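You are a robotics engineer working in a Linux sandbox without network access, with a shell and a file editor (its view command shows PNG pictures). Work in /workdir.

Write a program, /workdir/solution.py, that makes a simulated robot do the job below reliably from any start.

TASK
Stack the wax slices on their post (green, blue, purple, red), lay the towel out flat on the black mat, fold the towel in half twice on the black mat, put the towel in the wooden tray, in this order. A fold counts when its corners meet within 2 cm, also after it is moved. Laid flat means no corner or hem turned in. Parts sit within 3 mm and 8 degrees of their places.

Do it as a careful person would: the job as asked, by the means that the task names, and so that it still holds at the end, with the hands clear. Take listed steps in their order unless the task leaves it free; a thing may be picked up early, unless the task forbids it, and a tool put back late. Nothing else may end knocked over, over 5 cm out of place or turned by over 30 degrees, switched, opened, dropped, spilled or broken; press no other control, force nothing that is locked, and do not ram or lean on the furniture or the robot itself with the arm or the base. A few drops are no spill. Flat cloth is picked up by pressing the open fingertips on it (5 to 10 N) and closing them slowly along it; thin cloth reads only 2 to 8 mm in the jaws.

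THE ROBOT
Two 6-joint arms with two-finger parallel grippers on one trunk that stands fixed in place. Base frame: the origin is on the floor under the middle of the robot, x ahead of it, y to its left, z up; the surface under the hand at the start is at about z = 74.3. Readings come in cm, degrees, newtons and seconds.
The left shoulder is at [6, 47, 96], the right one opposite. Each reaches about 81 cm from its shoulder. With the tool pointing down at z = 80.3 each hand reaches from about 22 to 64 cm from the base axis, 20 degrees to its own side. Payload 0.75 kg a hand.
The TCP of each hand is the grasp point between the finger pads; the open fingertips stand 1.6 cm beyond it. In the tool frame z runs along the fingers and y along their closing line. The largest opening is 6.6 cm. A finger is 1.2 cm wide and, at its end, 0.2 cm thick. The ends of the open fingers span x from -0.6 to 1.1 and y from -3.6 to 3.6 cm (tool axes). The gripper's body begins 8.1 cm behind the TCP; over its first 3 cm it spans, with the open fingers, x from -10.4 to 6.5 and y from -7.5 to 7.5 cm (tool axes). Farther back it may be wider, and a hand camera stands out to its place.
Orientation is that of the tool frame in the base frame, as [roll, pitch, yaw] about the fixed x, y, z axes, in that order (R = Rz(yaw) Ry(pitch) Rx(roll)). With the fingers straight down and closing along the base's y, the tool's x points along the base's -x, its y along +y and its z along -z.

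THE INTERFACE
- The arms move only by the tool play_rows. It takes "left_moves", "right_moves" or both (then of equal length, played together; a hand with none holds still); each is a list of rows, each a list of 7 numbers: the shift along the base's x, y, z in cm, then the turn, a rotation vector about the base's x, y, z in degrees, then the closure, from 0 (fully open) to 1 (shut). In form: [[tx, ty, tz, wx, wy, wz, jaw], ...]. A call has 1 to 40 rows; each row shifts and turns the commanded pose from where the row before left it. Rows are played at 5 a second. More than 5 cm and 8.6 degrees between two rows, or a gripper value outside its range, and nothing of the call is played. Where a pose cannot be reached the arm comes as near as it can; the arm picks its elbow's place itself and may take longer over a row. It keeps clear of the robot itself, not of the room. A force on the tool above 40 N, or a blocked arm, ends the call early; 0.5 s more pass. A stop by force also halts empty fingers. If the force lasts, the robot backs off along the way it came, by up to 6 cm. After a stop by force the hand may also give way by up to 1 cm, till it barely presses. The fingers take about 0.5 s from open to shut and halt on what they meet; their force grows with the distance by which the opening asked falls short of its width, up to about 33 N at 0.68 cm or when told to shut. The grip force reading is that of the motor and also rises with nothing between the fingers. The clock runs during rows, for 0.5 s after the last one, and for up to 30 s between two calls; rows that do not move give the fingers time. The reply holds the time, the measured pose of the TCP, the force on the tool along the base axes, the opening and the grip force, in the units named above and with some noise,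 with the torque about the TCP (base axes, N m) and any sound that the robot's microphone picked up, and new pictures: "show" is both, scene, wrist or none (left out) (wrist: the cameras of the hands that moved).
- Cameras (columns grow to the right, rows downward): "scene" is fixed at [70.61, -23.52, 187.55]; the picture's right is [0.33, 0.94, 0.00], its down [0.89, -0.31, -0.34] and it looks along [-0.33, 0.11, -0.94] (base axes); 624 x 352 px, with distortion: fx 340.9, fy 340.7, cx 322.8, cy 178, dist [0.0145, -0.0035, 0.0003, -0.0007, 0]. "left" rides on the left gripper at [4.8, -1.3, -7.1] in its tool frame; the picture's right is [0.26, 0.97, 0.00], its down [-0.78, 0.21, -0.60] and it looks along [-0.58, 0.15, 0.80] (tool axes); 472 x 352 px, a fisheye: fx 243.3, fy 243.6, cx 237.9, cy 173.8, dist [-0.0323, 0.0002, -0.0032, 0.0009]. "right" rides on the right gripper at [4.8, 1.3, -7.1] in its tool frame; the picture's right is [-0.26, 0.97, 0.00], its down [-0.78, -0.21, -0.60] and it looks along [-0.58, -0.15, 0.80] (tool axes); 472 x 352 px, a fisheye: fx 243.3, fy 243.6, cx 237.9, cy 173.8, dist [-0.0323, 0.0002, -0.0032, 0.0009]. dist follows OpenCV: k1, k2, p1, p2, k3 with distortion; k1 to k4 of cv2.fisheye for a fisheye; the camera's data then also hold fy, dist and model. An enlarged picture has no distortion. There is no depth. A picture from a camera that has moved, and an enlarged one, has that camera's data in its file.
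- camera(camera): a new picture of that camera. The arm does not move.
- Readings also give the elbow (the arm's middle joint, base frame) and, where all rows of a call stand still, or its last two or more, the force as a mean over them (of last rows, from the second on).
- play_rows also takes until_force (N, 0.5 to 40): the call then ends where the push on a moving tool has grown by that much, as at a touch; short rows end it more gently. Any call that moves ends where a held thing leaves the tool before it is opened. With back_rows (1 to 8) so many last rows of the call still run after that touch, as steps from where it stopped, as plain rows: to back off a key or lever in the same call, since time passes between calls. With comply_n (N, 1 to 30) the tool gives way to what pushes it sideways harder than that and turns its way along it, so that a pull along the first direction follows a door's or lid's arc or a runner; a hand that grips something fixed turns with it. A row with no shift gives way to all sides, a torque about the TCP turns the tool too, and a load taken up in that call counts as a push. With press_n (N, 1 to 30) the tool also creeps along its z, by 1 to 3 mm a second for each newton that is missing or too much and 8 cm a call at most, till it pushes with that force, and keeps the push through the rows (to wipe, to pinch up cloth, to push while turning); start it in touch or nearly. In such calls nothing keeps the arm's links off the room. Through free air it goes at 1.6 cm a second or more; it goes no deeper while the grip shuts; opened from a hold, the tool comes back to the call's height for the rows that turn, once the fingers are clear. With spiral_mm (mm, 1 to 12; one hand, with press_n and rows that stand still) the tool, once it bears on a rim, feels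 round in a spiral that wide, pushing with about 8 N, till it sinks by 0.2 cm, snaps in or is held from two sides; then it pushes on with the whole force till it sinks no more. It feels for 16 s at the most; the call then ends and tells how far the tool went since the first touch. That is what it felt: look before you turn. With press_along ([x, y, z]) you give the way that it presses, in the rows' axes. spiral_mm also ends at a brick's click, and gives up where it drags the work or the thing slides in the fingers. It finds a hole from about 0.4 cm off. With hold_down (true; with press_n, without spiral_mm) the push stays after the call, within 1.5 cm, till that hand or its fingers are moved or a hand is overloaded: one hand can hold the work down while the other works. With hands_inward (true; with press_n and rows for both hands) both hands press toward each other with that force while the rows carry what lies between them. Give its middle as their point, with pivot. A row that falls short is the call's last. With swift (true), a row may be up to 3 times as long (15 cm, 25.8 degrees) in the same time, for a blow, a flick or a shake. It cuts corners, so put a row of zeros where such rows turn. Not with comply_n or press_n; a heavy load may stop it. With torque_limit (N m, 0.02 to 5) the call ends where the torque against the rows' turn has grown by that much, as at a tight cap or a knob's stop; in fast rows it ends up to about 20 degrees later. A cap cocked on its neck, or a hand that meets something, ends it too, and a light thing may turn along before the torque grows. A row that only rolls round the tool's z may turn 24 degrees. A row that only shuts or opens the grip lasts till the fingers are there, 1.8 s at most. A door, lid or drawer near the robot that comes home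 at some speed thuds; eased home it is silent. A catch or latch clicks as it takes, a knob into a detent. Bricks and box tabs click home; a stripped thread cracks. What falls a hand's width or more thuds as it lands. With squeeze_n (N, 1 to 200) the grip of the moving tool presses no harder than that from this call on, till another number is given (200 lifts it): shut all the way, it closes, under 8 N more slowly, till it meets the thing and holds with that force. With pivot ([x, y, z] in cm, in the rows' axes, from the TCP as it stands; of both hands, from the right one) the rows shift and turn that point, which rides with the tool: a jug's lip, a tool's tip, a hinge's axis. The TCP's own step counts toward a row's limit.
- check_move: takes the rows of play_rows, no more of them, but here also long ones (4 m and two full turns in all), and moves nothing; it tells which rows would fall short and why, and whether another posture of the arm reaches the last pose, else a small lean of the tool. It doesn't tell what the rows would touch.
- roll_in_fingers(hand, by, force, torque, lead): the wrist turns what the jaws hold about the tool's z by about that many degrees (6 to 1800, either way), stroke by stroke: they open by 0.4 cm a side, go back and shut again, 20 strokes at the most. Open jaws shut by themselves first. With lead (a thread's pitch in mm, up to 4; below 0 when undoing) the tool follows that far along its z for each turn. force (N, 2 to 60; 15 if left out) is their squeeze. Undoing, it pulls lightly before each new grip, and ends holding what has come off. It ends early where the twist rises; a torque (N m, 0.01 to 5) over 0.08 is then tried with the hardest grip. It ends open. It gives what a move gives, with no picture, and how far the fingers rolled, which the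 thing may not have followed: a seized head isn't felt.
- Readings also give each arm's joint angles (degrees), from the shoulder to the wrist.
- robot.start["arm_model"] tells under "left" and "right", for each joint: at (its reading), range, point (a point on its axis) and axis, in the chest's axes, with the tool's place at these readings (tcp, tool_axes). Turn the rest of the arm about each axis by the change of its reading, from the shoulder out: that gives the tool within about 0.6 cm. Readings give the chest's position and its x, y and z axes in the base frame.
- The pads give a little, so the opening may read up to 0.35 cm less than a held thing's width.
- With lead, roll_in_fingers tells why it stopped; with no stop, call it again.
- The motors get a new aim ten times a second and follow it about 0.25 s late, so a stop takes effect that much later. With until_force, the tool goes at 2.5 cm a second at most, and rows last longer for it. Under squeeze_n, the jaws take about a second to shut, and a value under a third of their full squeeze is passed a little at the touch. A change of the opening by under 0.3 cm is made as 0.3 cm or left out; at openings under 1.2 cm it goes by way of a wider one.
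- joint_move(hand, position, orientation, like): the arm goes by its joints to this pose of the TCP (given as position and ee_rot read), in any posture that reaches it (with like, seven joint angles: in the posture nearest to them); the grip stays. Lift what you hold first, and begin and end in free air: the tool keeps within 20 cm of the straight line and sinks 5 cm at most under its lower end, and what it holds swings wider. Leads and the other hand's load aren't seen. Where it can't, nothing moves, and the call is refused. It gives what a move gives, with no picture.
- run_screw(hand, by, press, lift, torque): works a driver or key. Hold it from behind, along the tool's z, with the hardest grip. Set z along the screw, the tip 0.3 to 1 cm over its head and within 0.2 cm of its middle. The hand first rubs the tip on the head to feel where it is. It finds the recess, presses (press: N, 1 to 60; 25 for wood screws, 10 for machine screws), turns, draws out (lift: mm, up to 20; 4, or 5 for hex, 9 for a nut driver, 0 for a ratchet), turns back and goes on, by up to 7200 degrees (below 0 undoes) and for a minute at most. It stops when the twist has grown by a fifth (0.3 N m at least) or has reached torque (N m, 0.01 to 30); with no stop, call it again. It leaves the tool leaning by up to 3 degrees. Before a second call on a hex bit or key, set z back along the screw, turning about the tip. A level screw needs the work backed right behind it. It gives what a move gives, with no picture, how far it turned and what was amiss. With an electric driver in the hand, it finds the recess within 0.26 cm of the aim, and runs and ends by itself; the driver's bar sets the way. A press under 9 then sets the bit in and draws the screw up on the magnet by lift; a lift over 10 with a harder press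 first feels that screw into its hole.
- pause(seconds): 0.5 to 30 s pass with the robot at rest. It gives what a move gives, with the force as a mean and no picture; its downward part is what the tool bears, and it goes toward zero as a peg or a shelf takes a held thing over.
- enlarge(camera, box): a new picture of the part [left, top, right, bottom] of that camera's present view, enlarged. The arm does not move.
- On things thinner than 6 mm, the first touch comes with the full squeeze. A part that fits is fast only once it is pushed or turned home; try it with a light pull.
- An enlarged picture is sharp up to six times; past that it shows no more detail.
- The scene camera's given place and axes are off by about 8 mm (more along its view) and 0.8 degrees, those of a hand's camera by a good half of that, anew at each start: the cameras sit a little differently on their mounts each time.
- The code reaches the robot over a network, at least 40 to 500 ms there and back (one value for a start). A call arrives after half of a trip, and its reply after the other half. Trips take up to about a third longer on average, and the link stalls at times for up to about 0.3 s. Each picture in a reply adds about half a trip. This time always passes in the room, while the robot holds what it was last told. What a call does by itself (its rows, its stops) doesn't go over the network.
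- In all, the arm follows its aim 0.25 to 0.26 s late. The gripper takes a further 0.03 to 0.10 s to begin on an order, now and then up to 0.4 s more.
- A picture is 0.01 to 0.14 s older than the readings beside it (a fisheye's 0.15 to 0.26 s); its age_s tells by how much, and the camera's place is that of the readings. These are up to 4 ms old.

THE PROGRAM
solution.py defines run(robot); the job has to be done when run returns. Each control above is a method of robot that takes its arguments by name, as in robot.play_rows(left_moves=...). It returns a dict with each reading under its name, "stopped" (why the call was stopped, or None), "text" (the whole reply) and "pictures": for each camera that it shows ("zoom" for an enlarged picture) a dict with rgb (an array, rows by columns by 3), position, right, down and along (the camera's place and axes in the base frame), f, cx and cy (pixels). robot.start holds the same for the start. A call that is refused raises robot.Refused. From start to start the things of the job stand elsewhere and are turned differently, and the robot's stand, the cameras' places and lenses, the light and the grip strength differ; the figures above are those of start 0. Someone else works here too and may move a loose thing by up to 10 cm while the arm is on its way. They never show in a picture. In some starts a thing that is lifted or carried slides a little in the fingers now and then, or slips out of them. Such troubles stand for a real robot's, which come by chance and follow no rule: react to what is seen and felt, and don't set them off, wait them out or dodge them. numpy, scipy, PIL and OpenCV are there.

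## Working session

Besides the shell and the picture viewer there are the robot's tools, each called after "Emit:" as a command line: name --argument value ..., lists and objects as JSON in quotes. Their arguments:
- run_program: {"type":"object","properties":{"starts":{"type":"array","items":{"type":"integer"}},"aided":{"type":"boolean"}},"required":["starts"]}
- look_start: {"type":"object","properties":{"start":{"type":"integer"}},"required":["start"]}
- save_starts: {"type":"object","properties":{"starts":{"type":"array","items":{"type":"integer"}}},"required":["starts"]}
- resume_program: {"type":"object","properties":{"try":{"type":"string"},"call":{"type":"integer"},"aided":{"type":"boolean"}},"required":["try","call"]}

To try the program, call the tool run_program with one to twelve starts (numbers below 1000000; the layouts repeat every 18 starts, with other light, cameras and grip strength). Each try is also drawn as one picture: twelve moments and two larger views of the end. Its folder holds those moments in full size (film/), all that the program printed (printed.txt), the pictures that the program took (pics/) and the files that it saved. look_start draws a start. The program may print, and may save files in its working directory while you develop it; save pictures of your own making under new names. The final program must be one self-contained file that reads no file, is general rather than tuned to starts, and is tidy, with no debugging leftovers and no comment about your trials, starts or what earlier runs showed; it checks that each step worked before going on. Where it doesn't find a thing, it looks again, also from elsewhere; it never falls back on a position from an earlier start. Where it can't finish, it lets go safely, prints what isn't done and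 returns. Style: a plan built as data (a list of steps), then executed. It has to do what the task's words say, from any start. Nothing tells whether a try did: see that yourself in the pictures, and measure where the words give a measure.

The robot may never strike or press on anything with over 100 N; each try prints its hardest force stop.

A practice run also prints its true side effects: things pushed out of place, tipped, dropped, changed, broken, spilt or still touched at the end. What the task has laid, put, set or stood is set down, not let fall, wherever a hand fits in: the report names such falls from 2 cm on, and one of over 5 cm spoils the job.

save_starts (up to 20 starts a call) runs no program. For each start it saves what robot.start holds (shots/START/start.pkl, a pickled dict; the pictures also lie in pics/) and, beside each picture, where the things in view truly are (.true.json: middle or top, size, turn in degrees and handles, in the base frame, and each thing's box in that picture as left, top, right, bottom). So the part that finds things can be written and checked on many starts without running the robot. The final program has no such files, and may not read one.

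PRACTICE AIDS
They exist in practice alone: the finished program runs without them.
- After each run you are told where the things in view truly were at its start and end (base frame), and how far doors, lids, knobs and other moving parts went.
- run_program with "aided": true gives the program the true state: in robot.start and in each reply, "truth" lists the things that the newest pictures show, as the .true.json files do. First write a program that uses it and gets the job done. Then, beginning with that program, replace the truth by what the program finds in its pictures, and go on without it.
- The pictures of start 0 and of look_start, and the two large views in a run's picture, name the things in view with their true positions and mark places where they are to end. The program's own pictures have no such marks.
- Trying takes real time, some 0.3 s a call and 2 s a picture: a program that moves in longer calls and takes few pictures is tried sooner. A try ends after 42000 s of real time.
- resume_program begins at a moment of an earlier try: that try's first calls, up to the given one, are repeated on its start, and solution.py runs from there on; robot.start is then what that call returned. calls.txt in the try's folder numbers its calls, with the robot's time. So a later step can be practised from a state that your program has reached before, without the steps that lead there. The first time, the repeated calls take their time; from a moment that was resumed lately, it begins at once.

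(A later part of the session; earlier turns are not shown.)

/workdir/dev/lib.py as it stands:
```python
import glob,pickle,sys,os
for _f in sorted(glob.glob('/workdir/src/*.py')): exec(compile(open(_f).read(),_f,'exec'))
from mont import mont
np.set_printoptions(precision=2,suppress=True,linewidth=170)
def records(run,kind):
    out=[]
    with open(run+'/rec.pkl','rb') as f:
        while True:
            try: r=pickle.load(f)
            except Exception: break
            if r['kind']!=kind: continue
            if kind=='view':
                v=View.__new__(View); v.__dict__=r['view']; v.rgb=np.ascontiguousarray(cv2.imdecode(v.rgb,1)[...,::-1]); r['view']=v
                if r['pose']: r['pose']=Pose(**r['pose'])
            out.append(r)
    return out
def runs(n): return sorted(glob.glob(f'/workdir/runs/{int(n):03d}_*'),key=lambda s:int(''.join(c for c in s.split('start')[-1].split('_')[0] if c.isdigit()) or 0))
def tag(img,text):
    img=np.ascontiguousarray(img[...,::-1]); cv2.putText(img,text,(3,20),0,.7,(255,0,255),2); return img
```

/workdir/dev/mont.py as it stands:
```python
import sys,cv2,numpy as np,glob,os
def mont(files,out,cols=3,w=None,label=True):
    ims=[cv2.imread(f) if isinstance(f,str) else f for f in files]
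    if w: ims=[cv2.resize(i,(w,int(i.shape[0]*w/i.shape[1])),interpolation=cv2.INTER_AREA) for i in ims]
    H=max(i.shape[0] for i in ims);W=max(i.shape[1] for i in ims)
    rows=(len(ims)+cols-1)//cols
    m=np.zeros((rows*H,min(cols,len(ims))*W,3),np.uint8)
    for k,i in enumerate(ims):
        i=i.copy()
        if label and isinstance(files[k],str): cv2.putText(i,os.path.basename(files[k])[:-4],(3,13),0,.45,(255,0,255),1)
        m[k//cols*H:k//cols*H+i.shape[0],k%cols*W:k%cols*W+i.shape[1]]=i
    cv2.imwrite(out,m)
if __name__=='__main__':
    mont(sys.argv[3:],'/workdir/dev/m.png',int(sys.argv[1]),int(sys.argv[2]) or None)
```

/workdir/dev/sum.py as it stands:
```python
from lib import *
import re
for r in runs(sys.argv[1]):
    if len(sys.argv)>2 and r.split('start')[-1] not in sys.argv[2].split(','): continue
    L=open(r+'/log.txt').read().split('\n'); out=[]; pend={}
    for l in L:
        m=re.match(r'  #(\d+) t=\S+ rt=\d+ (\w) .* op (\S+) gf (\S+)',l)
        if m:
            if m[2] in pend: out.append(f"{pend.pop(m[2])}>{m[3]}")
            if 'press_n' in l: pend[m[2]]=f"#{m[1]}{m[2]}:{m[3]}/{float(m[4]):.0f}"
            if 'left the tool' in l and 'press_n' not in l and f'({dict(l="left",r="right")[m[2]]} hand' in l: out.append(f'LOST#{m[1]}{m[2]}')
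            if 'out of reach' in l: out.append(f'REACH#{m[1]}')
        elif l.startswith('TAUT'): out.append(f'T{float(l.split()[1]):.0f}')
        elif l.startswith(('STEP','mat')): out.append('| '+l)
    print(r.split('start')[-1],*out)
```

Emit:
run_program --starts '[0,1,2,3,5,6,7,8,10,11,14,16]' --aided true

```text
start 0: the program ran to its end; ended at 421 s after 230 calls; force stops 0; side effects: none; picture: runs/012_start0/film.png
truly, at the start (base frame, cm): stepped ring post middle [26.9, 22.3, 78.7], turned 158.0 degrees; wax ring slice middle [36.7, 22.1, 74.6], turned -35.0 degrees; wax ring slice middle [36.1, 31.9, 74.6], turned -65.0 degrees; wax ring slice middle [40.1, 39.3, 74.6], turned 171.0 degrees; wax ring slice middle [28.0, 38.2, 74.6], turned -97.0 degrees; towel middle [58.0, 34.2, 76.0], its own corners [[52.7, 45.3, 78.3], [48.8, 29.0, 79.6], [64.9, 23.2, 78.2], [69.0, 41.7, 74.7]], 38% lying open; black mat top [48.5, -5.0, 74.3], turned -90.0 degrees; wooden tray top [48.5, -46.0, 74.5], turned -98.0 degrees; washing tub middle [58.2, 34.2, 76.5], turned -101.0 degrees
truly, at the end (base frame, cm): stepped ring post middle [26.9, 22.3, 78.7], turned 158.0 degrees; wax ring slice middle [36.7, 22.1, 74.6], turned -35.0 degrees; wax ring slice middle [36.1, 31.9, 74.6], turned -65.0 degrees; wax ring slice middle [40.1, 39.3, 74.6], turned 171.0 degrees; wax ring slice middle [28.0, 38.2, 74.6], turned -97.0 degrees; towel middle [37.0, -6.5, 75.1], its own corners [[34.3, 12.7, 75.3], [31.7, 11.6, 74.8], [32.4, -23.1, 74.6], [29.4, -21.8, 75.3]], 51% lying open; black mat top [48.5, -5.0, 74.3], turned -90.0 degrees; wooden tray top [48.5, -46.0, 74.5], turned -98.0 degrees; wooden tray middle [48.5, -46.0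, 75.2], turned -98.0 degrees; red tape gun middle [44.9, 78.5, 76.9], turned 10.0 degrees

start 1: the program ran to its end; ended at 384 s after 171 calls; force stops 0; side effects: none; picture: runs/012_start1/film.png
truly, at the start (base frame, cm): stepped ring post middle [40.6, 28.2, 78.7], turned 93.0 degrees; wax ring slice middle [38.7, 52.4, 74.6], turned 159.0 degrees; wax ring slice middle [34.0, 38.8, 74.6], turned -140.0 degrees; wax ring slice middle [35.9, 46.5, 74.6], turned 55.0 degrees; wax ring slice middle [42.6, 42.0, 74.6], turned 164.0 degrees; towel middle [65.2, 38.6, 76.0], its own corners [[54.7, 45.0, 78.3], [60.4, 29.2, 79.6], [77.0, 33.1, 78.2], [70.4, 50.8, 74.7]], 38% lying open; black mat top [53.5, 0.0, 74.3], turned -90.0 degrees; wooden tray top [47.7, -40.9, 74.5], turned -100.0 degrees
truly, at the end (base frame, cm): stepped ring post middle [40.6, 28.2, 78.7], turned 93.0 degrees; wax ring slice middle [38.7, 52.4, 74.6], turned 159.0 degrees; wax ring slice middle [34.0, 38.8, 74.6], turned -140.0 degrees; wax ring slice middle [35.9, 46.5, 74.6], turned 55.0 degrees; wax ring slice middle [42.6, 42.0, 74.6], turned 164.0 degrees; towel middle [52.7, -1.4, 74.6], its own corners [[34.6, -15.9, 75.0], [35.1, 12.1, 74.6], [69.1, 12.5, 75.0], [68.7, -15.2, 74.6]], 98% lying open; black mat top [53.5, 0.0, 74.3], turned -90.0 degrees; wooden tray top [47.7, -40.9, 74.5], turned -100.0 degrees; wooden tray middle [47.7, -40.9, 75.2], turned -100.0 degrees; red tape gun middle [49.9, 83.5, 76.9], turned 10.0 degrees
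the towel does not lie flat

start 2: the program ran to its end; ended at 342 s after 163 calls; force stops 0; side effects: none; picture: runs/012_start2/film.png
truly, at the start (base frame, cm): stepped ring post middle [38.9, 26.3, 78.7], turned 0.0 degrees; wax ring slice middle [45.3, 42.4, 74.6], turned 171.0 degrees; wax ring slice middle [39.1, 48.8, 74.6], turned 129.0 degrees; wax ring slice middle [30.4, 25.7, 74.6], turned -126.0 degrees; wax ring slice middle [39.8, 34.8, 74.6], turned 164.0 degrees; towel middle [62.5, 30.8, 76.0], its own corners [[55.5, 40.9, 78.3], [54.2, 24.2, 79.6], [70.9, 20.9, 78.2], [72.3, 39.8, 74.7]], 38% lying open; black mat top [53.5, -5.0, 74.3], turned -90.0 degrees; wooden tray top [50.4, -45.8, 74.5], turned -95.0 degrees
truly, at the end (base frame, cm): stepped ring post middle [38.9, 26.3, 78.7], turned 0.0 degrees; wax ring slice middle [45.3, 42.4, 74.6], turned 171.0 degrees; wax ring slice middle [39.1, 48.8, 74.6], turned 129.0 degrees; wax ring slice middle [30.4, 25.7, 74.6], turned -126.0 degrees; wax ring slice middle [39.8, 34.8, 74.6], turned 164.0 degrees; towel middle [50.3, -5.6, 74.8], its own corners [[32.2, 8.6, 74.6], [33.9, -19.3, 74.8], [69.6, -16.1, 75.2], [67.9, 5.3, 74.7]], 90% lying open; black mat top [53.5, -5.0, 74.3], turned -90.0 degrees; wooden tray top [50.4, -45.8, 74.5], turned -95.0 degrees; wooden tray middle [50.4, -45.8, 75.2], turned -95.0 degrees; red tape gun middle [49.9, 78.5, 76.9], turned 10.0 degrees
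the towel does not lie flat

start 3: the program ran to its end; ended at 301 s after 189 calls; force stops 1, the hardest at 40 N; side effects: none; picture: runs/012_start3/film.png
truly, at the start (base frame, cm): stepped ring post middle [32.0, 20.3, 78.7], turned -123.0 degrees; wax ring slice middle [38.8, 35.0, 74.6], turned -143.0 degrees; wax ring slice middle [27.4, 40.8, 74.6], turned -116.0 degrees; wax ring slice middle [30.6, 34.8, 74.6], turned -62.0 degrees; wax ring slice middle [34.6, 29.0, 74.6], turned 113.0 degrees; towel middle [55.2, 28.1, 76.0], its own corners [[49.0, 38.8, 78.3], [46.4, 22.2, 79.6], [62.8, 17.6, 78.2], [65.6, 36.4, 74.7]], 38% lying open; black mat top [48.5, -10.0, 74.3], turned -90.0 degrees; wooden tray top [40.7, -48.4, 74.5], turned -76.0 degrees; washing tub middle [55.4, 28.1, 76.5], turned -97.0 degrees
truly, at the end (base frame, cm): stepped ring post middle [32.0, 20.3, 78.7], turned -123.0 degrees; wax ring slice middle [38.8, 35.0, 74.6], turned -143.0 degrees; wax ring slice middle [27.4, 40.8, 74.6], turned -116.0 degrees; wax ring slice middle [30.6, 34.8, 74.6], turned -62.0 degrees; wax ring slice middle [34.6, 29.0, 74.6], turned 113.0 degrees; towel middle [37.3, -12.5, 75.2], its own corners [[34.7, 6.1, 74.7], [32.1, 5.6, 74.6], [31.8, -29.7, 74.6], [31.3, -27.1, 75.9]], 51% lying open; black mat top [48.5, -10.0, 74.3], turned -90.0 degrees; wooden tray top [40.5, -47.3, 74.5], turned -77.0 degrees; wooden tray middle [40.5, -47.3, 75.2], turned -77.0 degrees; red tape gun middle [44.9, 73.5, 76.9], turned 10.0 degrees

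start 5: the program ran to its end; ended at 574 s after 272 calls; force stops 1, the hardest at 40 N; side effects: none; picture: runs/012_start5/film.png
truly, at the start (base frame, cm): stepped ring post middle [41.0, 26.3, 78.7], turned -98.0 degrees; wax ring slice middle [41.2, 39.4, 74.6], turned 124.0 degrees; wax ring slice middle [35.3, 46.8, 74.6], turned -45.0 degrees; wax ring slice middle [32.5, 24.1, 74.6], turned -74.0 degrees; wax ring slice middle [34.5, 34.7, 74.6], turned -5.0 degrees; towel middle [61.3, 33.6, 76.0], its own corners [[52.9, 42.6, 78.3], [54.1, 25.9, 79.6], [71.1, 25.1, 78.2], [69.7, 44.0, 74.7]], 38% lying open; black mat top [53.5, -5.0, 74.3], turned -90.0 degrees; wooden tray top [45.5, -45.1, 74.5], turned -105.0 degrees; washing tub middle [61.5, 33.7, 76.5], turned -84.0 degrees
truly, at the end (base frame, cm): stepped ring post middle [41.0, 26.3, 78.7], turned -98.0 degrees; wax ring slice middle [41.2, 39.4, 74.6], turned 124.0 degrees; wax ring slice middle [35.3, 46.8, 74.6], turned -45.0 degrees; wax ring slice middle [32.5, 24.1, 74.6], turned -74.0 degrees; wax ring slice middle [34.5, 34.7, 74.6], turned -5.0 degrees; towel middle [42.5, -4.5, 75.3], its own corners [[35.0, 13.4, 74.6], [38.9, 13.1, 75.1], [40.1, -22.4, 75.6], [36.5, -22.7, 74.6]], 49% lying open; black mat top [53.5, -5.0, 74.3], turned -90.0 degrees; wooden tray top [45.5, -45.1, 74.5], turned -105.0 degrees; wooden tray middle [45.5, -45.1, 75.2], turned -105.0 degrees; red tape gun middle [49.9, 78.5, 76.9], turned 10.0 degrees

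start 6: the program ran to its end; ended at 401 s after 217 calls; force stops 0; side effects: none; picture: runs/012_start6/film.png
truly, at the start (base frame, cm): stepped ring post middle [34.8, 27.1, 78.7], turned -86.0 degrees; wax ring slice middle [38.7, 43.4, 74.6], turned 118.0 degrees; wax ring slice middle [30.4, 45.9, 74.6], turned -50.0 degrees; wax ring slice middle [38.3, 37.3, 74.6], turned 42.0 degrees; wax ring slice middle [26.5, 22.1, 74.6], turned 29.0 degrees; towel middle [54.8, 32.9, 76.0], its own corners [[47.0, 42.4, 78.3], [47.1, 25.6, 79.6], [64.0, 23.7, 78.2], [63.8, 42.7, 74.7]], 38% lying open; black mat top [48.5, -5.0, 74.3], turned -90.0 degrees; wooden tray top [46.3, -43.2, 74.5], turned -86.0 degrees; washing tub middle [55.0, 32.9, 76.5], turned -88.0 degrees
truly, at the end (base frame, cm): stepped ring post middle [34.8, 27.1, 78.7], turned -86.0 degrees; wax ring slice middle [38.7, 43.4, 74.6], turned 118.0 degrees; wax ring slice middle [30.4, 45.9, 74.6], turned -50.0 degrees; wax ring slice middle [38.3, 37.3, 74.6], turned 42.0 degrees; wax ring slice middle [26.5, 22.1, 74.6], turned 29.0 degrees; towel middle [35.8, -5.4, 75.4], its own corners [[31.2, 12.8, 74.6], [32.3, 11.2, 76.1], [29.7, -19.6, 75.8], [33.8, -19.2, 74.6]], 47% lying open; black mat top [48.5, -5.0, 74.3], turned -90.0 degrees; wooden tray top [46.3, -43.2, 74.5], turned -86.0 degrees; wooden tray middle [46.3, -43.2, 75.2], turned -86.0 degrees; red tape gun middle [44.9, 78.5, 76.9], turned 10.0 degrees

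start 7: the program ran to its end; ended at 221 s after 145 calls; force stops 0; side effects: none; picture: runs/012_start7/film.png
truly, at the start (base frame, cm): stepped ring post middle [28.7, 19.0, 78.7], turned -78.0 degrees; wax ring slice middle [34.4, 41.5, 74.6], turned 149.0 degrees; wax ring slice middle [37.3, 30.6, 74.6], turned -170.0 degrees; wax ring slice middle [31.5, 33.7, 74.6], turned -9.0 degrees; wax ring slice middle [39.8, 22.0, 74.6], turned -68.0 degrees; towel middle [56.2, 27.8, 76.0], its own corners [[50.4, 38.6, 78.3], [47.3, 22.1, 79.6], [63.6, 17.0, 78.2], [66.9, 35.7, 74.7]], 38% lying open; black mat top [48.5, -10.0, 74.3], turned -90.0 degrees; wooden tray top [53.3, -49.6, 74.5], turned -71.0 degrees; washing tub middle [56.4, 27.8, 76.5], turned -99.0 degrees; red tape gun middle [44.9, 73.5, 76.9], turned 10.0 degrees
truly, at the end (base frame, cm): stepped ring post middle [28.7, 19.0, 78.7], turned -78.0 degrees; wax ring slice middle [34.4, 41.5, 74.6], turned 149.0 degrees; wax ring slice middle [37.3, 30.6, 74.6], turned -170.0 degrees; wax ring slice middle [31.5, 33.7, 74.6], turned -9.0 degrees; wax ring slice middle [39.8, 22.0, 74.6], turned -68.0 degrees; towel middle [39.2, -13.1, 75.0], its own corners [[29.9, 5.2, 74.6], [33.0, 3.6, 75.4], [36.3, -31.2, 75.8], [32.9, -30.6, 74.6]], 55% lying open; black mat top [48.5, -10.0, 74.3], turned -90.0 degrees; wooden tray top [53.3, -49.6, 74.5], turned -71.0 degrees; red tape gun middle [44.9, 73.5, 76.9], turned 10.0 degrees; wooden tray middle [53.3, -49.6, 75.2], turned -71.0 degrees

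start 8: the program ran to its end; ended at 299 s after 189 calls; force stops 0; side effects: none; picture: runs/012_start8/film.png
truly, at the start (base frame, cm): stepped ring post middle [34.1, 28.8, 78.7], turned -85.0 degrees; wax ring slice middle [28.9, 42.5, 74.6], turned 179.0 degrees; wax ring slice middle [38.4, 51.4, 74.6], turned 84.0 degrees; wax ring slice middle [34.7, 40.7, 74.6], turned -142.0 degrees; wax ring slice middle [30.6, 50.2, 74.6], turned 107.0 degrees; towel middle [54.2, 36.4, 76.0], its own corners [[45.7, 45.3, 78.3], [47.1, 28.6, 79.6], [64.2, 28.0, 78.2], [62.4, 46.9, 74.7]], 38% lying open; black mat top [48.5, 0.0, 74.3], turned -90.0 degrees; wooden tray top [43.8, -38.3, 74.5], turned -90.0 degrees; washing tub middle [54.4, 36.4, 76.5], turned -83.0 degrees
truly, at the end (base frame, cm): stepped ring post middle [34.1, 28.8, 78.7], turned -85.0 degrees; wax ring slice middle [28.9, 42.5, 74.6], turned 179.0 degrees; wax ring slice middle [38.4, 51.4, 74.6], turned 84.0 degrees; wax ring slice middle [34.7, 40.7, 74.6], turned -142.0 degrees; wax ring slice middle [30.6, 50.2, 74.6], turned 107.0 degrees; towel middle [36.5, -3.5, 75.2], its own corners [[28.8, 15.1, 74.7], [30.2, 10.7, 75.2], [32.0, -20.6, 74.6], [34.2, -19.7, 74.8]], 50% lying open; black mat top [48.5, 0.0, 74.3], turned -90.0 degrees; wooden tray top [43.8, -38.3, 74.5], turned -90.0 degrees; wooden tray middle [43.8, -38.3, 75.2], turned -90.0 degrees; red tape gun middle [44.9, 83.5, 76.9], turned 10.0 degrees; washing tub middle [54.4, 36.4, 76.5], turned -83.0 degrees

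start 10: the program ran to its end; ended at 481 s after 247 calls; force stops 0; side effects: none; picture: runs/012_start10/film.png
truly, at the start (base frame, cm): stepped ring post middle [29.3, 25.4, 78.7], turned -85.0 degrees; wax ring slice middle [38.6, 33.2, 74.6], turned 136.0 degrees; wax ring slice middle [34.9, 17.5, 74.6], turned -54.0 degrees; wax ring slice middle [29.0, 41.6, 74.6], turned 6.0 degrees; wax ring slice middle [29.2, 33.3, 74.6], turned -96.0 degrees; towel middle [55.5, 30.4, 76.0], its own corners [[51.7, 42.1, 78.3], [45.6, 26.5, 79.6], [60.7, 18.5, 78.2], [67.4, 36.2, 74.7]], 38% lying open; black mat top [48.5, -10.0, 74.3], turned -90.0 degrees; wooden tray top [40.3, -49.1, 74.5], turned -82.0 degrees; washing tub middle [55.6, 30.3, 76.5], turned -109.0 degrees
truly, at the end (base frame, cm): stepped ring post middle [29.3, 25.4, 78.7], turned -85.0 degrees; wax ring slice middle [38.6, 33.2, 74.6], turned 136.0 degrees; wax ring slice middle [34.9, 17.5, 74.6], turned -54.0 degrees; wax ring slice middle [29.0, 41.6, 74.6], turned 6.0 degrees; wax ring slice middle [29.2, 33.3, 74.6], turned -96.0 degrees; towel middle [35.5, -12.1, 75.0], its own corners [[32.5, 7.0, 74.9], [29.1, 5.9, 74.6], [29.3, -29.3, 75.3], [28.2, -27.9, 76.0]], 54% lying open; black mat top [48.5, -10.0, 74.3], turned -90.0 degrees; wooden tray top [40.3, -49.1, 74.5], turned -82.0 degrees; wooden tray middle [40.3, -49.1, 75.2], turned -82.0 degrees; red tape gun middle [44.9, 73.5, 76.9], turned 10.0 degrees

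start 11: the program ran to its end; ended at 259 s after 164 calls; force stops 0; side effects: none; picture: runs/012_start11/film.png
truly, at the start (base frame, cm): stepped ring post middle [45.0, 28.4, 78.7], turned -83.0 degrees; wax ring slice middle [49.3, 47.6, 74.6], turned 131.0 degrees; wax ring slice middle [41.1, 38.4, 74.6], turned 164.0 degrees; wax ring slice middle [38.9, 48.8, 74.6], turned 139.0 degrees; wax ring slice middle [46.8, 40.9, 74.6], turned -125.0 degrees; towel middle [67.8, 37.3, 76.0], its own corners [[59.1, 45.9, 78.3], [60.8, 29.3, 79.6], [77.9, 29.1, 78.2], [75.7, 47.9, 74.7]], 38% lying open; black mat top [58.5, 0.0, 74.3], turned -90.0 degrees; wooden tray top [56.5, -41.0, 74.5], turned -77.0 degrees
truly, at the end (base frame, cm): stepped ring post middle [45.0, 28.4, 78.7], turned -83.0 degrees; wax ring slice middle [49.3, 47.6, 74.6], turned 131.0 degrees; wax ring slice middle [41.1, 38.4, 74.6], turned 164.0 degrees; wax ring slice middle [38.9, 48.8, 74.6], turned 139.0 degrees; wax ring slice middle [46.8, 40.9, 74.6], turned -125.0 degrees; towel middle [46.4, -1.7, 75.3], its own corners [[43.9, 16.7, 74.6], [41.9, 15.6, 76.7], [41.3, -18.1, 77.4], [40.2, -18.9, 74.6]], 48% lying open; black mat top [58.5, 0.0, 74.3], turned -90.0 degrees; wooden tray top [56.5, -41.0, 74.5], turned -77.0 degrees; wooden tray middle [56.5, -41.0, 75.2], turned -77.0 degrees; red tape gun middle [54.9, 83.5, 76.9], turned 10.0 degrees

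start 14: the program ran to its end; ended at 280 s after 137 calls; force stops 0; side effects: none; picture: runs/012_start14/film.png
truly, at the start (base frame, cm): stepped ring post middle [30.1, 27.7, 78.7], turned -84.0 degrees; wax ring slice middle [36.7, 51.0, 74.6], turned 111.0 degrees; wax ring slice middle [32.5, 42.2, 74.6], turned -163.0 degrees; wax ring slice middle [28.0, 36.3, 74.6], turned -120.0 degrees; wax ring slice middle [40.9, 40.5, 74.6], turned 52.0 degrees; towel middle [61.8, 37.5, 76.0], its own corners [[52.5, 45.6, 78.3], [55.4, 29.1, 79.6], [72.5, 30.1, 78.2], [69.0, 48.7, 74.7]], 38% lying open; black mat top [48.5, 0.0, 74.3], turned -90.0 degrees; wooden tray top [39.5, -39.7, 74.5], turned -97.0 degrees; washing tub middle [62.0, 37.6, 76.5], turned -78.0 degrees
truly, at the end (base frame, cm): stepped ring post middle [30.1, 27.7, 78.7], turned -84.0 degrees; wax ring slice middle [36.7, 51.0, 74.6], turned 111.0 degrees; wax ring slice middle [32.5, 42.2, 74.6], turned -163.0 degrees; wax ring slice middle [28.0, 36.3, 74.6], turned -120.0 degrees; wax ring slice middle [40.9, 40.5, 74.6], turned 52.0 degrees; towel middle [50.2, 14.0, 76.1], its own corners [[40.6, 18.7, 74.6], [40.1, 6.7, 74.7], [49.6, -1.2, 74.6], [42.8, 17.4, 74.9]], 37% lying open; black mat top [48.5, 0.0, 74.3], turned -90.0 degrees; wooden tray top [39.5, -39.7, 74.5], turned -97.0 degrees; wooden tray middle [39.5, -39.7, 75.2], turned -97.0 degrees; red tape gun middle [44.9, 83.5, 76.9], turned 10.0 degrees
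the towel does not lie flat

start 16: the program ran to its end; ended at 299 s after 189 calls; force stops 2, the hardest at 56 N; side effects: none; picture: runs/012_start16/film.png
truly, at the start (base frame, cm): stepped ring post middle [35.2, 14.2, 78.7], turned -106.0 degrees; wax ring slice middle [30.7, 31.7, 74.6], turned 166.0 degrees; wax ring slice middle [37.5, 30.2, 74.6], turned -95.0 degrees; wax ring slice middle [36.8, 23.6, 74.6], turned 153.0 degrees; wax ring slice middle [29.4, 23.0, 74.6], turned -16.0 degrees; towel middle [62.5, 21.3, 76.0], its own corners [[54.7, 30.8, 78.3], [54.8, 14.1, 79.6], [71.7, 12.2, 78.2], [71.5, 31.1, 74.7]], 38% lying open; black mat top [48.5, -15.0, 74.3], turned -90.0 degrees; wooden tray top [41.0, -54.2, 74.5], turned -84.0 degrees; washing tub middle [62.7, 21.3, 76.5], turned -88.0 degrees
truly, at the end (base frame, cm): stepped ring post middle [35.2, 14.2, 78.7], turned -106.0 degrees; wax ring slice middle [30.7, 31.7, 74.6], turned 166.0 degrees; wax ring slice middle [37.5, 30.2, 74.6], turned -95.0 degrees; wax ring slice middle [36.8, 23.6, 74.6], turned 153.0 degrees; wax ring slice middle [29.4, 23.0, 74.6], turned -16.0 degrees; towel middle [37.2, -14.1, 75.1], its own corners [[29.1, 4.5, 74.8], [32.6, 3.3, 75.2], [33.5, -31.3, 78.2], [31.6, -31.1, 74.8]], 54% lying open; black mat top [48.5, -15.0, 74.3], turned -90.0 degrees; wooden tray top [41.0, -54.2, 74.5], turned -84.0 degrees; wooden tray middle [41.0, -54.2, 75.2], turned -84.0 degrees; red tape gun middle [44.9, 68.5, 76.9], turned 10.0 degrees; white carton back bottom flap middle [34.9, 94.6, 75.1], turned to 0.0 degrees (shut 90.0, open 0.0)
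truly, parts that move: white carton right bottom flap turns from 90 (shut) to 0 (open) degrees: -0 at the start, -0 to -0 on the way, -0 at the end; white carton back bottom flap turns from 90 (shut) to 0 (open) degrees: 0 at the start, 0 to 0 on the way, 0 at the end; white carton right wall turns from 90 (shut) to 0 (open) degrees: 2 at the start, 2 to 2 on the way, 2 at the end
```

```bash
cd /workdir/dev; python3 sum.py 12; grep OFFSETS ../runs/012_*/log.txt | sed 's/.*start//'; grep TRIAL ../runs/012_*/log.txt | sed 's/.*start\([0-9]*\).log.txt:TRIAL \(.\)/\2 s\1/' | sort | sed 's/  */ /g'
```

```text
0 | mat #28l:0.26/33>0.26 #37r:0.38/33>0.35 T41 #51l:0.29/4>0.0 LOST#52l #51r:0.38/9>0.35 #57l:0.26/33>0.26 T35 #71l:0.35/5>0.29 #71r:0.48/8>0.35 LOST#74l T41 REACH#83 REACH#83 REACH#84 REACH#84 #85l:0.0/26>0.0 #85r:0.0/24>0.0 #92l:0.48/8>0.35 #92r:0.26/33>0.26 T31 #106l:0.61/8>0.38 #106r:0.42/8>0.32 T32 | STEP first_fold #120l:0.26/34>0.26 #120r:0.54/7>0.26 | STEP lab #139r:4.61/0>2.91 #141r:2.91/0>1.18 #143r:1.18/1>0.48 #145r:0.48/10>0.45 #156l:5.82/2>3.55 #158l:3.55/6>1.31 #160l:1.31/0>0.51 #162l:0.51/9>0.38 #173r:0.42/33>0.42 #183l:0.38/33>0.35 #193r:1.06/30>1.02 #203l:0.8/31>0.74 #213r:0.74/20>0.64 #223l:0.26/34>0.26
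1 | mat #28l:0.22/27>0.2 #37r:0.4/27>0.37 T42 #51l:0.55/5>0.51 #51r:0.48/8>0.4 LOST#54r T41 #65l:0.64/7>0.31 #65r:0.62/8>0.42 REACH#67 REACH#67 T20 #79l:0.42/5>0.4 #79r:0.42/27>0.42 REACH#81 REACH#81 T18 REACH#84 REACH#84 #93l:0.37/4>0.37 #93r:0.48/6>0.48 REACH#95 REACH#95 T22 #135l:0.31/6>0.31 #135r:0.42/5>0.37 T26 #149l:0.22/28>0.22 #149r:0.51/6>0.51 T19 REACH#154 REACH#154 #163l:0.26/27>0.26 #163r:0.35/8>0.31 T26
2 | mat #28l:0.73/28>0.34 #37r:0.44/8>0.42 T40 #51l:0.31/33>0.26 #51r:0.39/13>0.36 T40 #65l:0.62/8>0.26 #65r:0.39/33>0.36 REACH#67 REACH#67 T30 #79l:0.21/33>0.21 #79r:0.08/0>0.08 T41 #135l:0.29/21>0.26 #135r:0.18/0>0.0 #149l:0.42/7>0.34 #149r:0.0/0>0.03 #155r:0.34/7>0.34 T17 REACH#159 REACH#159 REACH#160 REACH#160 REACH#161 REACH#161
3 | mat #28l:0.5/7>0.2 #37r:0.35/30>0.35 T41 #51l:0.4/9>0.38 #51r:0.8/16>0.47 T33 #65l:0.33/6>0.33 #65r:0.3/30>0.3 T35 | STEP first_fold #79l:0.38/10>0.3 #79r:0.38/9>0.35 | STEP lab #98r:6.6/0>3.85 #100r:3.85/4>1.2 #102r:1.2/1>0.72 #104r:0.72/16>0.68 #115r:4.62/0>3.0 #117r:3.0/1>1.35 #119r:1.35/0>0.45 #121r:0.45/30>0.42 #132r:0.45/29>0.45 #142r:0.75/16>0.45 #152r:0.45/30>0.45 #162r:1.1/31>1.02 #172r:0.45/30>0.45 #182l:0.57/30>0.47
5 | mat #28l:1.18/25>0.78 #37r:0.37/8>0.3 T41 #51l:0.33/6>0.3 #51r:0.0/12>0.0 #57r:0.74/4>0.37 T35 #73r:0.52/7>0.48 #82l:0.3/12>0.26 LOST#84l T30 #96l:0.48/27>0.48 #96r:0.37/5>0.33 LOST#99r T30 #110l:0.48/27>0.44 #110r:0.0/21>0.0 LOST#111r #116r:0.74/24>0.74 T28 REACH#121 REACH#121 #130l:0.37/4>0.33 #130r:0.33/9>0.3 T37 #144l:0.33/27>0.33 #144r:0.44/9>0.33 T34 #158l:0.37/8>0.33 #158r:0.44/7>0.33 T32 | STEP first_fold #172l:0.41/5>0.37 #172r:0.3/26>0.26 | STEP lab #191r:5.85/3>3.63 #193r:3.63/3>1.26 #195r:1.26/0>0.52 #197r:0.52/27>0.52 #208l:4.03/1>2.7 #210l:2.7/2>1.15 #212l:1.15/10>0.41 #214l:0.41/27>0.41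 #225r:0.67/12>0.63 #235l:0.81/16>0.78 #245r:0.59/17>0.48 #255r:0.48/27>0.48 #265r:0.41/6>0.41
6 | mat #28l:0.32/23>0.26 #37r:0.38/24>0.38 T41 #51l:0.4/5>0.38 #51r:0.73/11>0.48 LOST#54l T39 #65l:0.76/9>0.54 #65r:0.6/11>0.48 LOST#68l T41 #79l:0.81/19>0.76 #79r:0.4/23>0.4 T29 #93l:0.34/7>0.29 #93r:0.32/4>0.29 T36 | STEP first_fold #107l:0.32/6>0.29 #107r:0.63/7>0.26 | STEP lab #126r:6.25/0>3.79 #128r:3.79/0>1.27 #130r:1.27/0>0.7 #132r:0.7/8>0.4 #143l:6.6/0>3.94 #145l:3.94/3>1.53 #147l:1.53/10>1.15 #149l:1.15/22>0.96 #160r:0.49/23>0.48 #170l:0.89/23>0.69 #180l:0.38/23>0.36 #190l:0.29/23>0.26 #200l:0.68/8>0.38 #210l:0.68/12>0.61
7 | mat #28l:1.11/32>0.95 #37r:0.46/7>0.38 T41 #51l:0.41/6>0.35 #51r:0.41/33>0.41 T34 | STEP first_fold #65l:0.3/7>0.27 #65r:0.49/7>0.38 | STEP lab #84r:4.0/0>2.7 #86r:2.7/0>1.22 #88r:1.22/0>0.68 #90r:0.68/15>0.65 #101r:6.59/0>4.0 #103r:4.0/2>1.24 #105r:1.24/0>0.78 #107r:0.78/16>0.76 #118r:0.43/32>0.43 #128r:0.49/33>0.49 #138r:0.62/17>0.43
8 | mat #28l:0.62/11>0.47 #37r:0.35/9>0.31 T42 #51l:0.35/7>0.31 #51r:0.62/14>0.43 T34 #65l:0.39/4>0.2 #65r:0.27/33>0.27 T35 | STEP first_fold #79l:0.27/33>0.27 #79r:0.55/7>0.27 | STEP lab #98r:4.6/0>2.96 #100r:2.96/0>1.17 #102r:1.17/0>0.35 #104r:0.35/8>0.31 #115l:5.81/1>3.63 #117l:3.63/4>1.29 #119l:1.29/0>0.39 #121l:0.39/33>0.43 #132r:0.43/33>0.43 #142l:0.27/33>0.27 #152r:0.97/33>0.94 #162r:0.39/33>0.39 #172r:0.86/30>0.86 #182r:0.35/34>0.35
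10 | mat #28l:0.43/9>0.36 #37r:0.36/10>0.29 T41 #51l:0.36/29>0.34 #51r:0.29/9>0.29 T36 #65l:0.0/2>0.0 #65r:0.31/11>0.29 #71l:0.05/3>0.0 LOST#72l #77l:0.34/5>0.32 T31 #91l:0.41/4>0.4 #91r:0.32/29>0.31 T30 #105l:0.0/6>0.0 #105r:0.32/29>0.31 #111l:0.0/23>0.0 LOST#112l #117l:0.25/29>0.25 T33 | STEP first_fold #131l:0.05/0>0.04 #131r:0.5/7>0.41 #137l:0.34/6>0.32 | STEP lab #156r:4.01/1>2.72 #158r:2.72/2>1.28 #160r:1.28/0>0.63 #162r:0.63/8>0.43 #173l:6.28/0>3.8 #175l:3.8/0>1.21 #177l:1.21/10>0.83 #179l:0.83/18>0.68 #190r:0.88/16>0.7 #200l:0.67/14>0.65 #210r:0.67/16>0.5 #220l:0.4/29>0.38 #230r:0.43/29>0.43 #240l:0.61/11>0.43
11 | mat #28l:0.69/27>0.34 #37r:0.57/6>0.55 T42 #51l:0.29/33>0.29 #51r:0.04/1>0.0 #57r:0.28/33>0.27 T32 | STEP first_fold #71l:0.42/6>0.41 #71r:0.38/6>0.34 | STEP lab #90r:6.57/0>3.95 #92r:3.95/0>1.32 #94r:1.32/1>0.84 #96r:0.84/20>0.84 #107r:0.63/19>0.62 #117l:0.36/33>0.34 #127r:0.87/31>0.85 #137l:0.62/12>0.43 #147r:0.88/22>0.85 #157l:1.06/33>0.84
14 | mat #28l:0.0/26>0.0 #41l:0.89/33>0.87 #50r:0.06/0>0.04 LOST#51r
16 | mat #28l:0.27/33>0.26 #37r:0.36/33>0.36 T38 #51l:0.42/9>0.42 #51r:0.41/33>0.39 REACH#53 REACH#53 T33 #65l:0.37/8>0.32 #65r:0.36/9>0.32 T36 | STEP first_fold #79l:0.31/8>0.27 #79r:0.42/10>0.32 | STEP lab #98r:5.73/0>3.5 #100r:3.5/4>2.58 #102r:2.58/2>0.22 #104r:0.22/33>0.22 #115r:4.01/1>2.62 #117r:2.62/0>1.33 #119r:1.33/1>0.42 #121r:0.42/33>0.42 #132r:0.42/34>0.42 #142r:0.78/18>0.73 #152r:0.65/16>0.63 #162r:0.61/22>0.61 #172r:0.78/32>0.65 #182r:0.8/33>0.78
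0/log.txt:OFFSETS 0 [1.5 0.3 0.4] [0.8 2.3 1.4] bottom [31.4 12.7] [ 29.8 -23.3]
10/log.txt:OFFSETS 0 [1.7 0.6 1.1] [0.  1.9 0.6] bottom [29.4  6.8] [ 29.3 -29.2]
11/log.txt:OFFSETS 0 [ 0.6 -1.8  0.6] [2.  1.  0.2] bottom [40.4 16.6] [ 39.6 -19.4]
16/log.txt:OFFSETS 0 [ 3.6 -0.2  0.3] [2.1 1.8 0.7] bottom [29.4  5.6] [ 30.1 -30.4]
3/log.txt:OFFSETS 0 [2.9 0.8 0.3] [-0.6  2.4  0.4] bottom [31.6  7.1] [ 29.9 -28.6]
5/log.txt:OFFSETS 0 [ 1.8 -0.5  0.8] [1.1 1.4 0.6] bottom [34.9 13.4] [ 36.9 -22.7]
6/log.txt:OFFSETS 0 [ 2.  -0.9  0.6] [1.  1.7 0.6] bottom [29.2 11.9] [ 27.9 -24.2]
7/log.txt:OFFSETS 0 [ 2.6 -2.1  0.6] [ 0.1  2.3 -0.7] bottom [30.2  5.6] [ 33.5 -30. ]
8/log.txt:OFFSETS 0 [ 0.8 -0.8  0.6] [1.  2.  0.6] bottom [29.1 16.2] [ 30.  -19.9]
0 s0 l 0 op 0.26 bite 2.8 z 74.9 lift [3.3 4.3] here [-0.22 1.7 ] [-0.91 0.89] far [0. 0.] views 70 71 
0 s0 r 1 op 0.45 bite 2.8 z 74.9 lift [3.6 4.9] here [2.33 0.7 ] [-0.7 0.03] far [ 0.1 -0. ] views 41 46 
0 s10 l 1 op 0.38 bite 3.2 z 74.8 lift [3.6 3.3] here [-0.75 2.08] [-0.11 0.3 ] far [-0.1 -0.1] views 66 67 
0 s11 l 1 op 0.34 bite 2.6 z 74.9 lift [3.3 3.7] here [1.74 0.71] [-0.28 0.42] far [-0.12 -0.39] views 40 41 
0 s16 r 1 op 0.65 bite 3.0 z 75.6 lift [3.2 5.3] here [-0.12 0.19] [0.31 0.94] far [-0.48 -0.25] views 58 59 
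0 s3 r 1 op 0.42 bite 2.9 z 74.9 lift [6.5 4.9] here [ 1.67 -1.14] [-0.19 0.5 ] far [ 0.1 -0. ] views 39 44 
0 s5 r 1 op 0.41 bite 2.8 z 74.9 lift [3.3 4. ] here [0.11 2.71] [-0.06 0.9 ] far [-0.19 -0.11] views 77 78 
0 s6 l 1 op 0.36 bite 2.5 z 74.9 lift [3.4 3.9] here [1.02 0.23] [0.09 1.3 ] far [-0.41 -0.07] views 58 59 
0 s7 r 1 op 0.43 bite 2.4 z 75.1 lift [4.7 4.2] here [0.7 0.98] [-0.84 1.32] far [0.38 0.24] views 43 44 
0 s8 r 0 op 0.35 bite 2.8 z 75.1 lift [3.8 0.2] here [-0.13 -1.74] [-0.42 -0.57] far [0.1 0.02] views 61 62 
0 s8 r 1 op 0.31 bite 2.4 z 74.9 lift [3.3 4.9] here [1.97 1.05] [-0.71 0.28] far [0. 0.] views 32 37 
1 s0 l 1 op 0.38 bite 3.9 z 74.9 lift [4.5 4.3] here [-0.48 1.48] [-0.63 0.47] far [0. 0.] views 48 53 STOP
1 s10 r 1 op 0.43 bite 4.2 z 75.1 lift [6.5 4.6] here [ 1.49 -0.43] [-0.51 -0.69] far [0. 0.] views 69 70 
1 s11 r 1 op 0.85 bite 4.6 z 75.0 lift [4.5 3.6] here [ 0.6 -1.46] [1.01 1.37] far [0.19 0.11] views 43 44 
1 s16 r 0 op 0.22 bite 1.6 z 74.8 lift [2.9 4.7] here [1.76 2.13] [-0.41 0.39] far [0. 0.] views 32 37 STOP
1 s16 r 1 op 0.78 bite 3.5 z 75.3 lift [3.4 6.2] here [0.18 1.13] [-0.58 0.74] far [-0.18 -0.22] views 61 62 
1 s3 r 1 op 0.45 bite 4.3 z 75.0 lift [6.8 5.3] here [ 1.47 -0.66] [ 0.1 -0. ] far [0. 0.] views 46 47 
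1 s5 r 1 op 0.52 bite 3.9 z 75.0 lift [4.6 4.5] here [1.34 1.18] [-0.55 0.97] far [ 0.01 -0.1 ] views 51 56 STOP
1 s6 l 0 op 0.26 bite 3.9 z 74.8 lift [2.4 4.5] here [1.17 1.48] [0.12 1.09] far [ 0.1 -0.01] views 61 62 
1 s7 r 1 op 0.49 bite 4.2 z 75.2 lift [5. 4.6] here [-0.07 2.3 ] [-0.14 0.49] far [0. 0.] views 46 47 
1 s8 l 1 op 0.43 bite 3.9 z 74.9 lift [4.9 4.3] here [0.82 0.78] [-0.79 0.72] far [0. 0.] views 39 44 
2 s0 r 1 op 0.42 bite 2.0 z 74.9 lift [4.3 4.5] here [1.64 0.7 ] [-0.6 0.04] far [-0.09 0.11] views 55 56 
2 s10 l 1 op 0.43 bite 2.5 z 74.8 lift [4.1 5.6] here [-0.81 2.4 ] [-0.3 1. ] far [-0.4 -0. ] views 72 73 
2 s10 r 1 op 0.43 bite 1.9 z 74.9 lift [4.2 4.9] here [ 1.9 -0.01] [-0.5 -0.4] far [0. 0.] views 43 48 
2 s11 l 1 op 0.43 bite 2.3 z 74.9 lift [3.6 3.2] here [1.24 1.27] [-0.1 0. ] far [0. 0.] views 46 47 
2 s16 r 1 op 0.42 bite 1.9 z 75.1 lift [4.4 5.1] here [1.39 2.5 ] [-1.4 0.2] far [-0.1 -0. ] views 39 44 STOP
2 s3 r 1 op 0.45 bite 1.9 z 74.9 lift [4.5 5.5] here [ 1.57 -0.67] [-0.58 0.53] far [-0.4 0.02] views 49 50 
2 s5 l 1 op 0.41 bite 2.1 z 75.1 lift [4.4 2.8] here [0.55 1.68] [-1.01 -0.27] far [-0.1 0. ] views 58 63 
2 s6 l 1 op 0.38 bite 2.8 z 75.2 lift [5.7 6.7] here [1.33 2.55] [-0.38 0.15] far [0. 0.] views 64 65 
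2 s7 r 1 op 0.43 bite 1.8 z 75.2 lift [5.1 4.4] here [-0.2 2.79] [-0.64 0.56] far [-0.01 0.2 ] views 49 50 
2 s8 r 1 op 0.43 bite 2.1 z 75.0 lift [4. 2.4] here [1.27 1.33] [-1.1 -0.12] far [-0.1 -0. ] views 46 47 
3 s0 l 1 op 0.35 bite 4.6 z 75.3 lift [5.3 4.2] here [-1. 2.05] [-0.12 0.49] far [-0.1 -0. ] views 58 59 
3 s10 l 1 op 0.68 bite 5.0 z 75.1 lift [3.2 5.3] here [-0.58 1.71] [-0.61 -0.49] far [0. 0.] views 50 55 
3 s11 r 0 op 0.85 bite 4.4 z 75.2 lift [2.9 0.3] here [ 1.6 -0.18] [-0.6 0.09] far [0. 0.] views 49 50 
3 s16 r 1 op 0.42 bite 4.5 z 75.2 lift [5.4 3.8] here [-0.05 2.7 ] [ 0.71 -0.89] far [0. 0.] views 46 47 
3 s3 r 1 op 0.45 bite 4.6 z 75.4 lift [4.6 4.9] here [ 1. -0.14] [ 0.19 -0.41] far [0. 0.] views 52 53 
3 s5 r 1 op 0.63 bite 4.4 z 75.4 lift [5.8 3.2] here [1.01 2.1 ] [-0.2 -1.4] far [0. 0.] views 65 66 
3 s6 l 1 op 0.61 bite 4.9 z 75.3 lift [6.8 6.8] here [0.97 2.7 ] [ 0.77 -1.82] far [0. 0.] views 67 68 
3 s6 r 0 op 0.4 bite 4.7 z 75.6 lift [4.5 0.6] here [1.73 0.94] [-2.42 -3.22] far [0. 0.] views 38 43 
3 s8 l 0 op 0.27 bite 4.9 z 75.1 lift [5.3 0. ] here [0.15 1.5 ] [ 4.19 -0.44] far [0. 0.] views 49 50 
4 s0 r 0 op 1.02 bite 2.2 z 75.0 lift [1.2 0.2] here [1.15 0.73] [-0.52 -1.77] far [-0.29 0.12] views 61 62 
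4 s10 r 1 op 0.7 bite 2.5 z 75.1 lift [1.9 2.8] here [ 1.39 -0.43] [ 1.49 -0.33] far [-0.6 0.01] views 57 58 
4 s11 l 0 op 0.84 bite 2.3 z 75.2 lift [1.9 0.5] here [1.11 1.29] [-0.04 -3.3 ] far [0.21 1.2 ] views 52 53 
4 s11 r 0 op 0.84 bite 2.3 z 75.0 lift [ 2.9 -0.2] here [1.04 1.98] [-0.63 -1.19] far [0.1 0.2] views 30 35 STOP
4 s16 r 1 op 0.73 bite 1.9 z 75.1 lift [4.1 1.4] here [0.62 1.83] [-0.35 -1.12] far [-0.21 0.29] views 49 50 
4 s3 r 0 op 1.02 bite 2.3 z 75.1 lift [ 1. -0.1] here [ 1.2 -0.51] [1.4 0.19] far [-0.3 0. ] views 55 56 
4 s5 l 0 op 0.78 bite 1.8 z 75.0 lift [2.4 0. ] here [-0.43 1.42] [0.43 2.58] far [-0.09 0.2 ] views 68 69 
4 s6 l 0 op 0.96 bite 2.6 z 75.1 lift [1.9 0. ] here [1.05 1.93] [ 0.19 -1.52] far [-0.76 0.56] views 45 50 
4 s8 r 0 op 0.94 bite 1.7 z 75.1 lift [ 1.8 -0.5] here [0.16 1.21] [-0.45 -1.62] far [-0.01 0.2 ] views 52 53 
5 s0 l 1 op 0.74 bite 4.1 z 75.2 lift [4.4 1.5] here [-0.67 2.71] [ 0.49 -1.01] far [-0.31 -0.5 ] views 64 65 
5 s10 l 1 op 0.65 bite 4.1 z 74.9 lift [4.6 4.8] here [-0.61 1.19] [-0.21 0.9 ] far [ 0.7 -0.19] views 60 61 
5 s11 left nopose
5 s16 r 0 op 0.63 bite 4.1 z 75.2 lift [-1.3 -0.1] here [0.21 0.73] [ 0.19 -1.49] far [0. 0.] views 52 53 
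5 s3 r 1 op 0.45 bite 4.1 z 75.7 lift [1.4 2.4] here [ 2.6 -0.26] [ 0.31 -0.29] far [0. 0.] views 58 59 
5 s5 r 1 op 0.48 bite 4.0 z 75.1 lift [7.3 2.3] here [0.83 0.97] [-0.23 0.38] far [0. 0.] views 71 72 
5 s6 r 0 op 0.48 bite 3.9 z 75.8 lift [3.2 0.6] here [ 0.17 -1.8 ] [-0.93 -2.19] far [-0.1 0. ] views 52 53 
5 s7 r 0 op 0.65 bite 3.9 z 75.2 lift [ 3.9 -0.4] here [2.28 0.31] [ 0.06 -0.6 ] far [0. 0.] views 29 34 
5 s8 r 0 op 0.39 bite 4.2 z 75.6 lift [-0.1 0.3] here [-0.25 -0.43] [-0.24 1.18] far [0. 0.] views 55 56 
6 s0 r 0 op 0.64 bite 3.3 z 74.8 lift [1.2 0.1] here [ 0.98 -1.51] [ 0.28 -1.5 ] far [0. 0.] views 67 68 
6 s10 r 1 op 0.5 bite 3.4 z 74.9 lift [4.4 3.8] here [ 2.21 -0.88] [-0.81 0.59] far [-0.1 -0. ] views 63 64 
6 s11 r 0 op 0.62 bite 3.3 z 74.9 lift [-0.8 0. ] here [0.36 0.82] [ 0.1 -1.9] far [0. 0.] views 37 38 
6 s16 r 0 op 0.61 bite 3.7 z 75.1 lift [4.8 0. ] here [ 0.39 -0.76] [-0.51 0.95] far [0. 0.] views 55 56 
6 s3 l 1 op 0.47 bite 3.8 z 75.0 lift [3.6 1.4] here [0.03 3. ] [-0.5 -0.4] far [0.3 0.1] views 61 62 
6 s3 r 1 op 0.68 bite 3.5 z 74.9 lift [5.7 4.5] here [ 2.37 -0.71] [-0.72 -0.47] far [-0.2 0.11] views 32 37 STOP
6 s5 r 1 op 0.48 bite 3.8 z 75.1 lift [7.4 2.8] here [0.61 1.35] [-0.5 1.37] far [-0.3 -0.02] views 74 75 
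6 s6 l 0 op 0.69 bite 4.3 z 74.9 lift [4.1 0.5] here [1.33 0.4 ] [-0.31 -0.18] far [0. 0.] views 55 56 
6 s7 r 1 op 0.76 bite 3.8 z 75.1 lift [6.2 3.5] here [ 2.34 -0.25] [-1.64 1.23] far [0.09 0.11] views 36 41 
6 s8 r 0 op 0.86 bite 3.8 z 75.1 lift [2. 0.7] here [-0.5 0.74] [ 0.31 -2.48] far [-0.2 -0.03] views 58 59 
```

```bash
cd /workdir/dev; cat > show2.py <<'E'
from lib import *
# show2.py batch cols width start:a-b start:a,b ...
F=[]; w=int(sys.argv[3])
for t in sys.argv[4:]:
    s,v=t.split(':'); V=records(f'/workdir/runs/{int(sys.argv[1]):03d}_start{s}','view')
    ns=[n for p in v.split(',') for n in range(int(p.split('-')[0]),int(p.split('-')[-1])+1)]
    for x in V:
        if x['n'] in ns: im=x['view'].rgb; k=min(w/im.shape[1],.75*w/im.shape[0]); F.append(tag(cv2.resize(im,None,fx=k,fy=k,interpolation=cv2.INTER_AREA),f"{s}:{x['n']}"))
mont(F,'/workdir/dev/m.png',int(sys.argv[2]))
E
python3 show2.py 12 6 300 10:43-48 5:58-63 0:41-46 6:38-43
```

```text
(no output)
```

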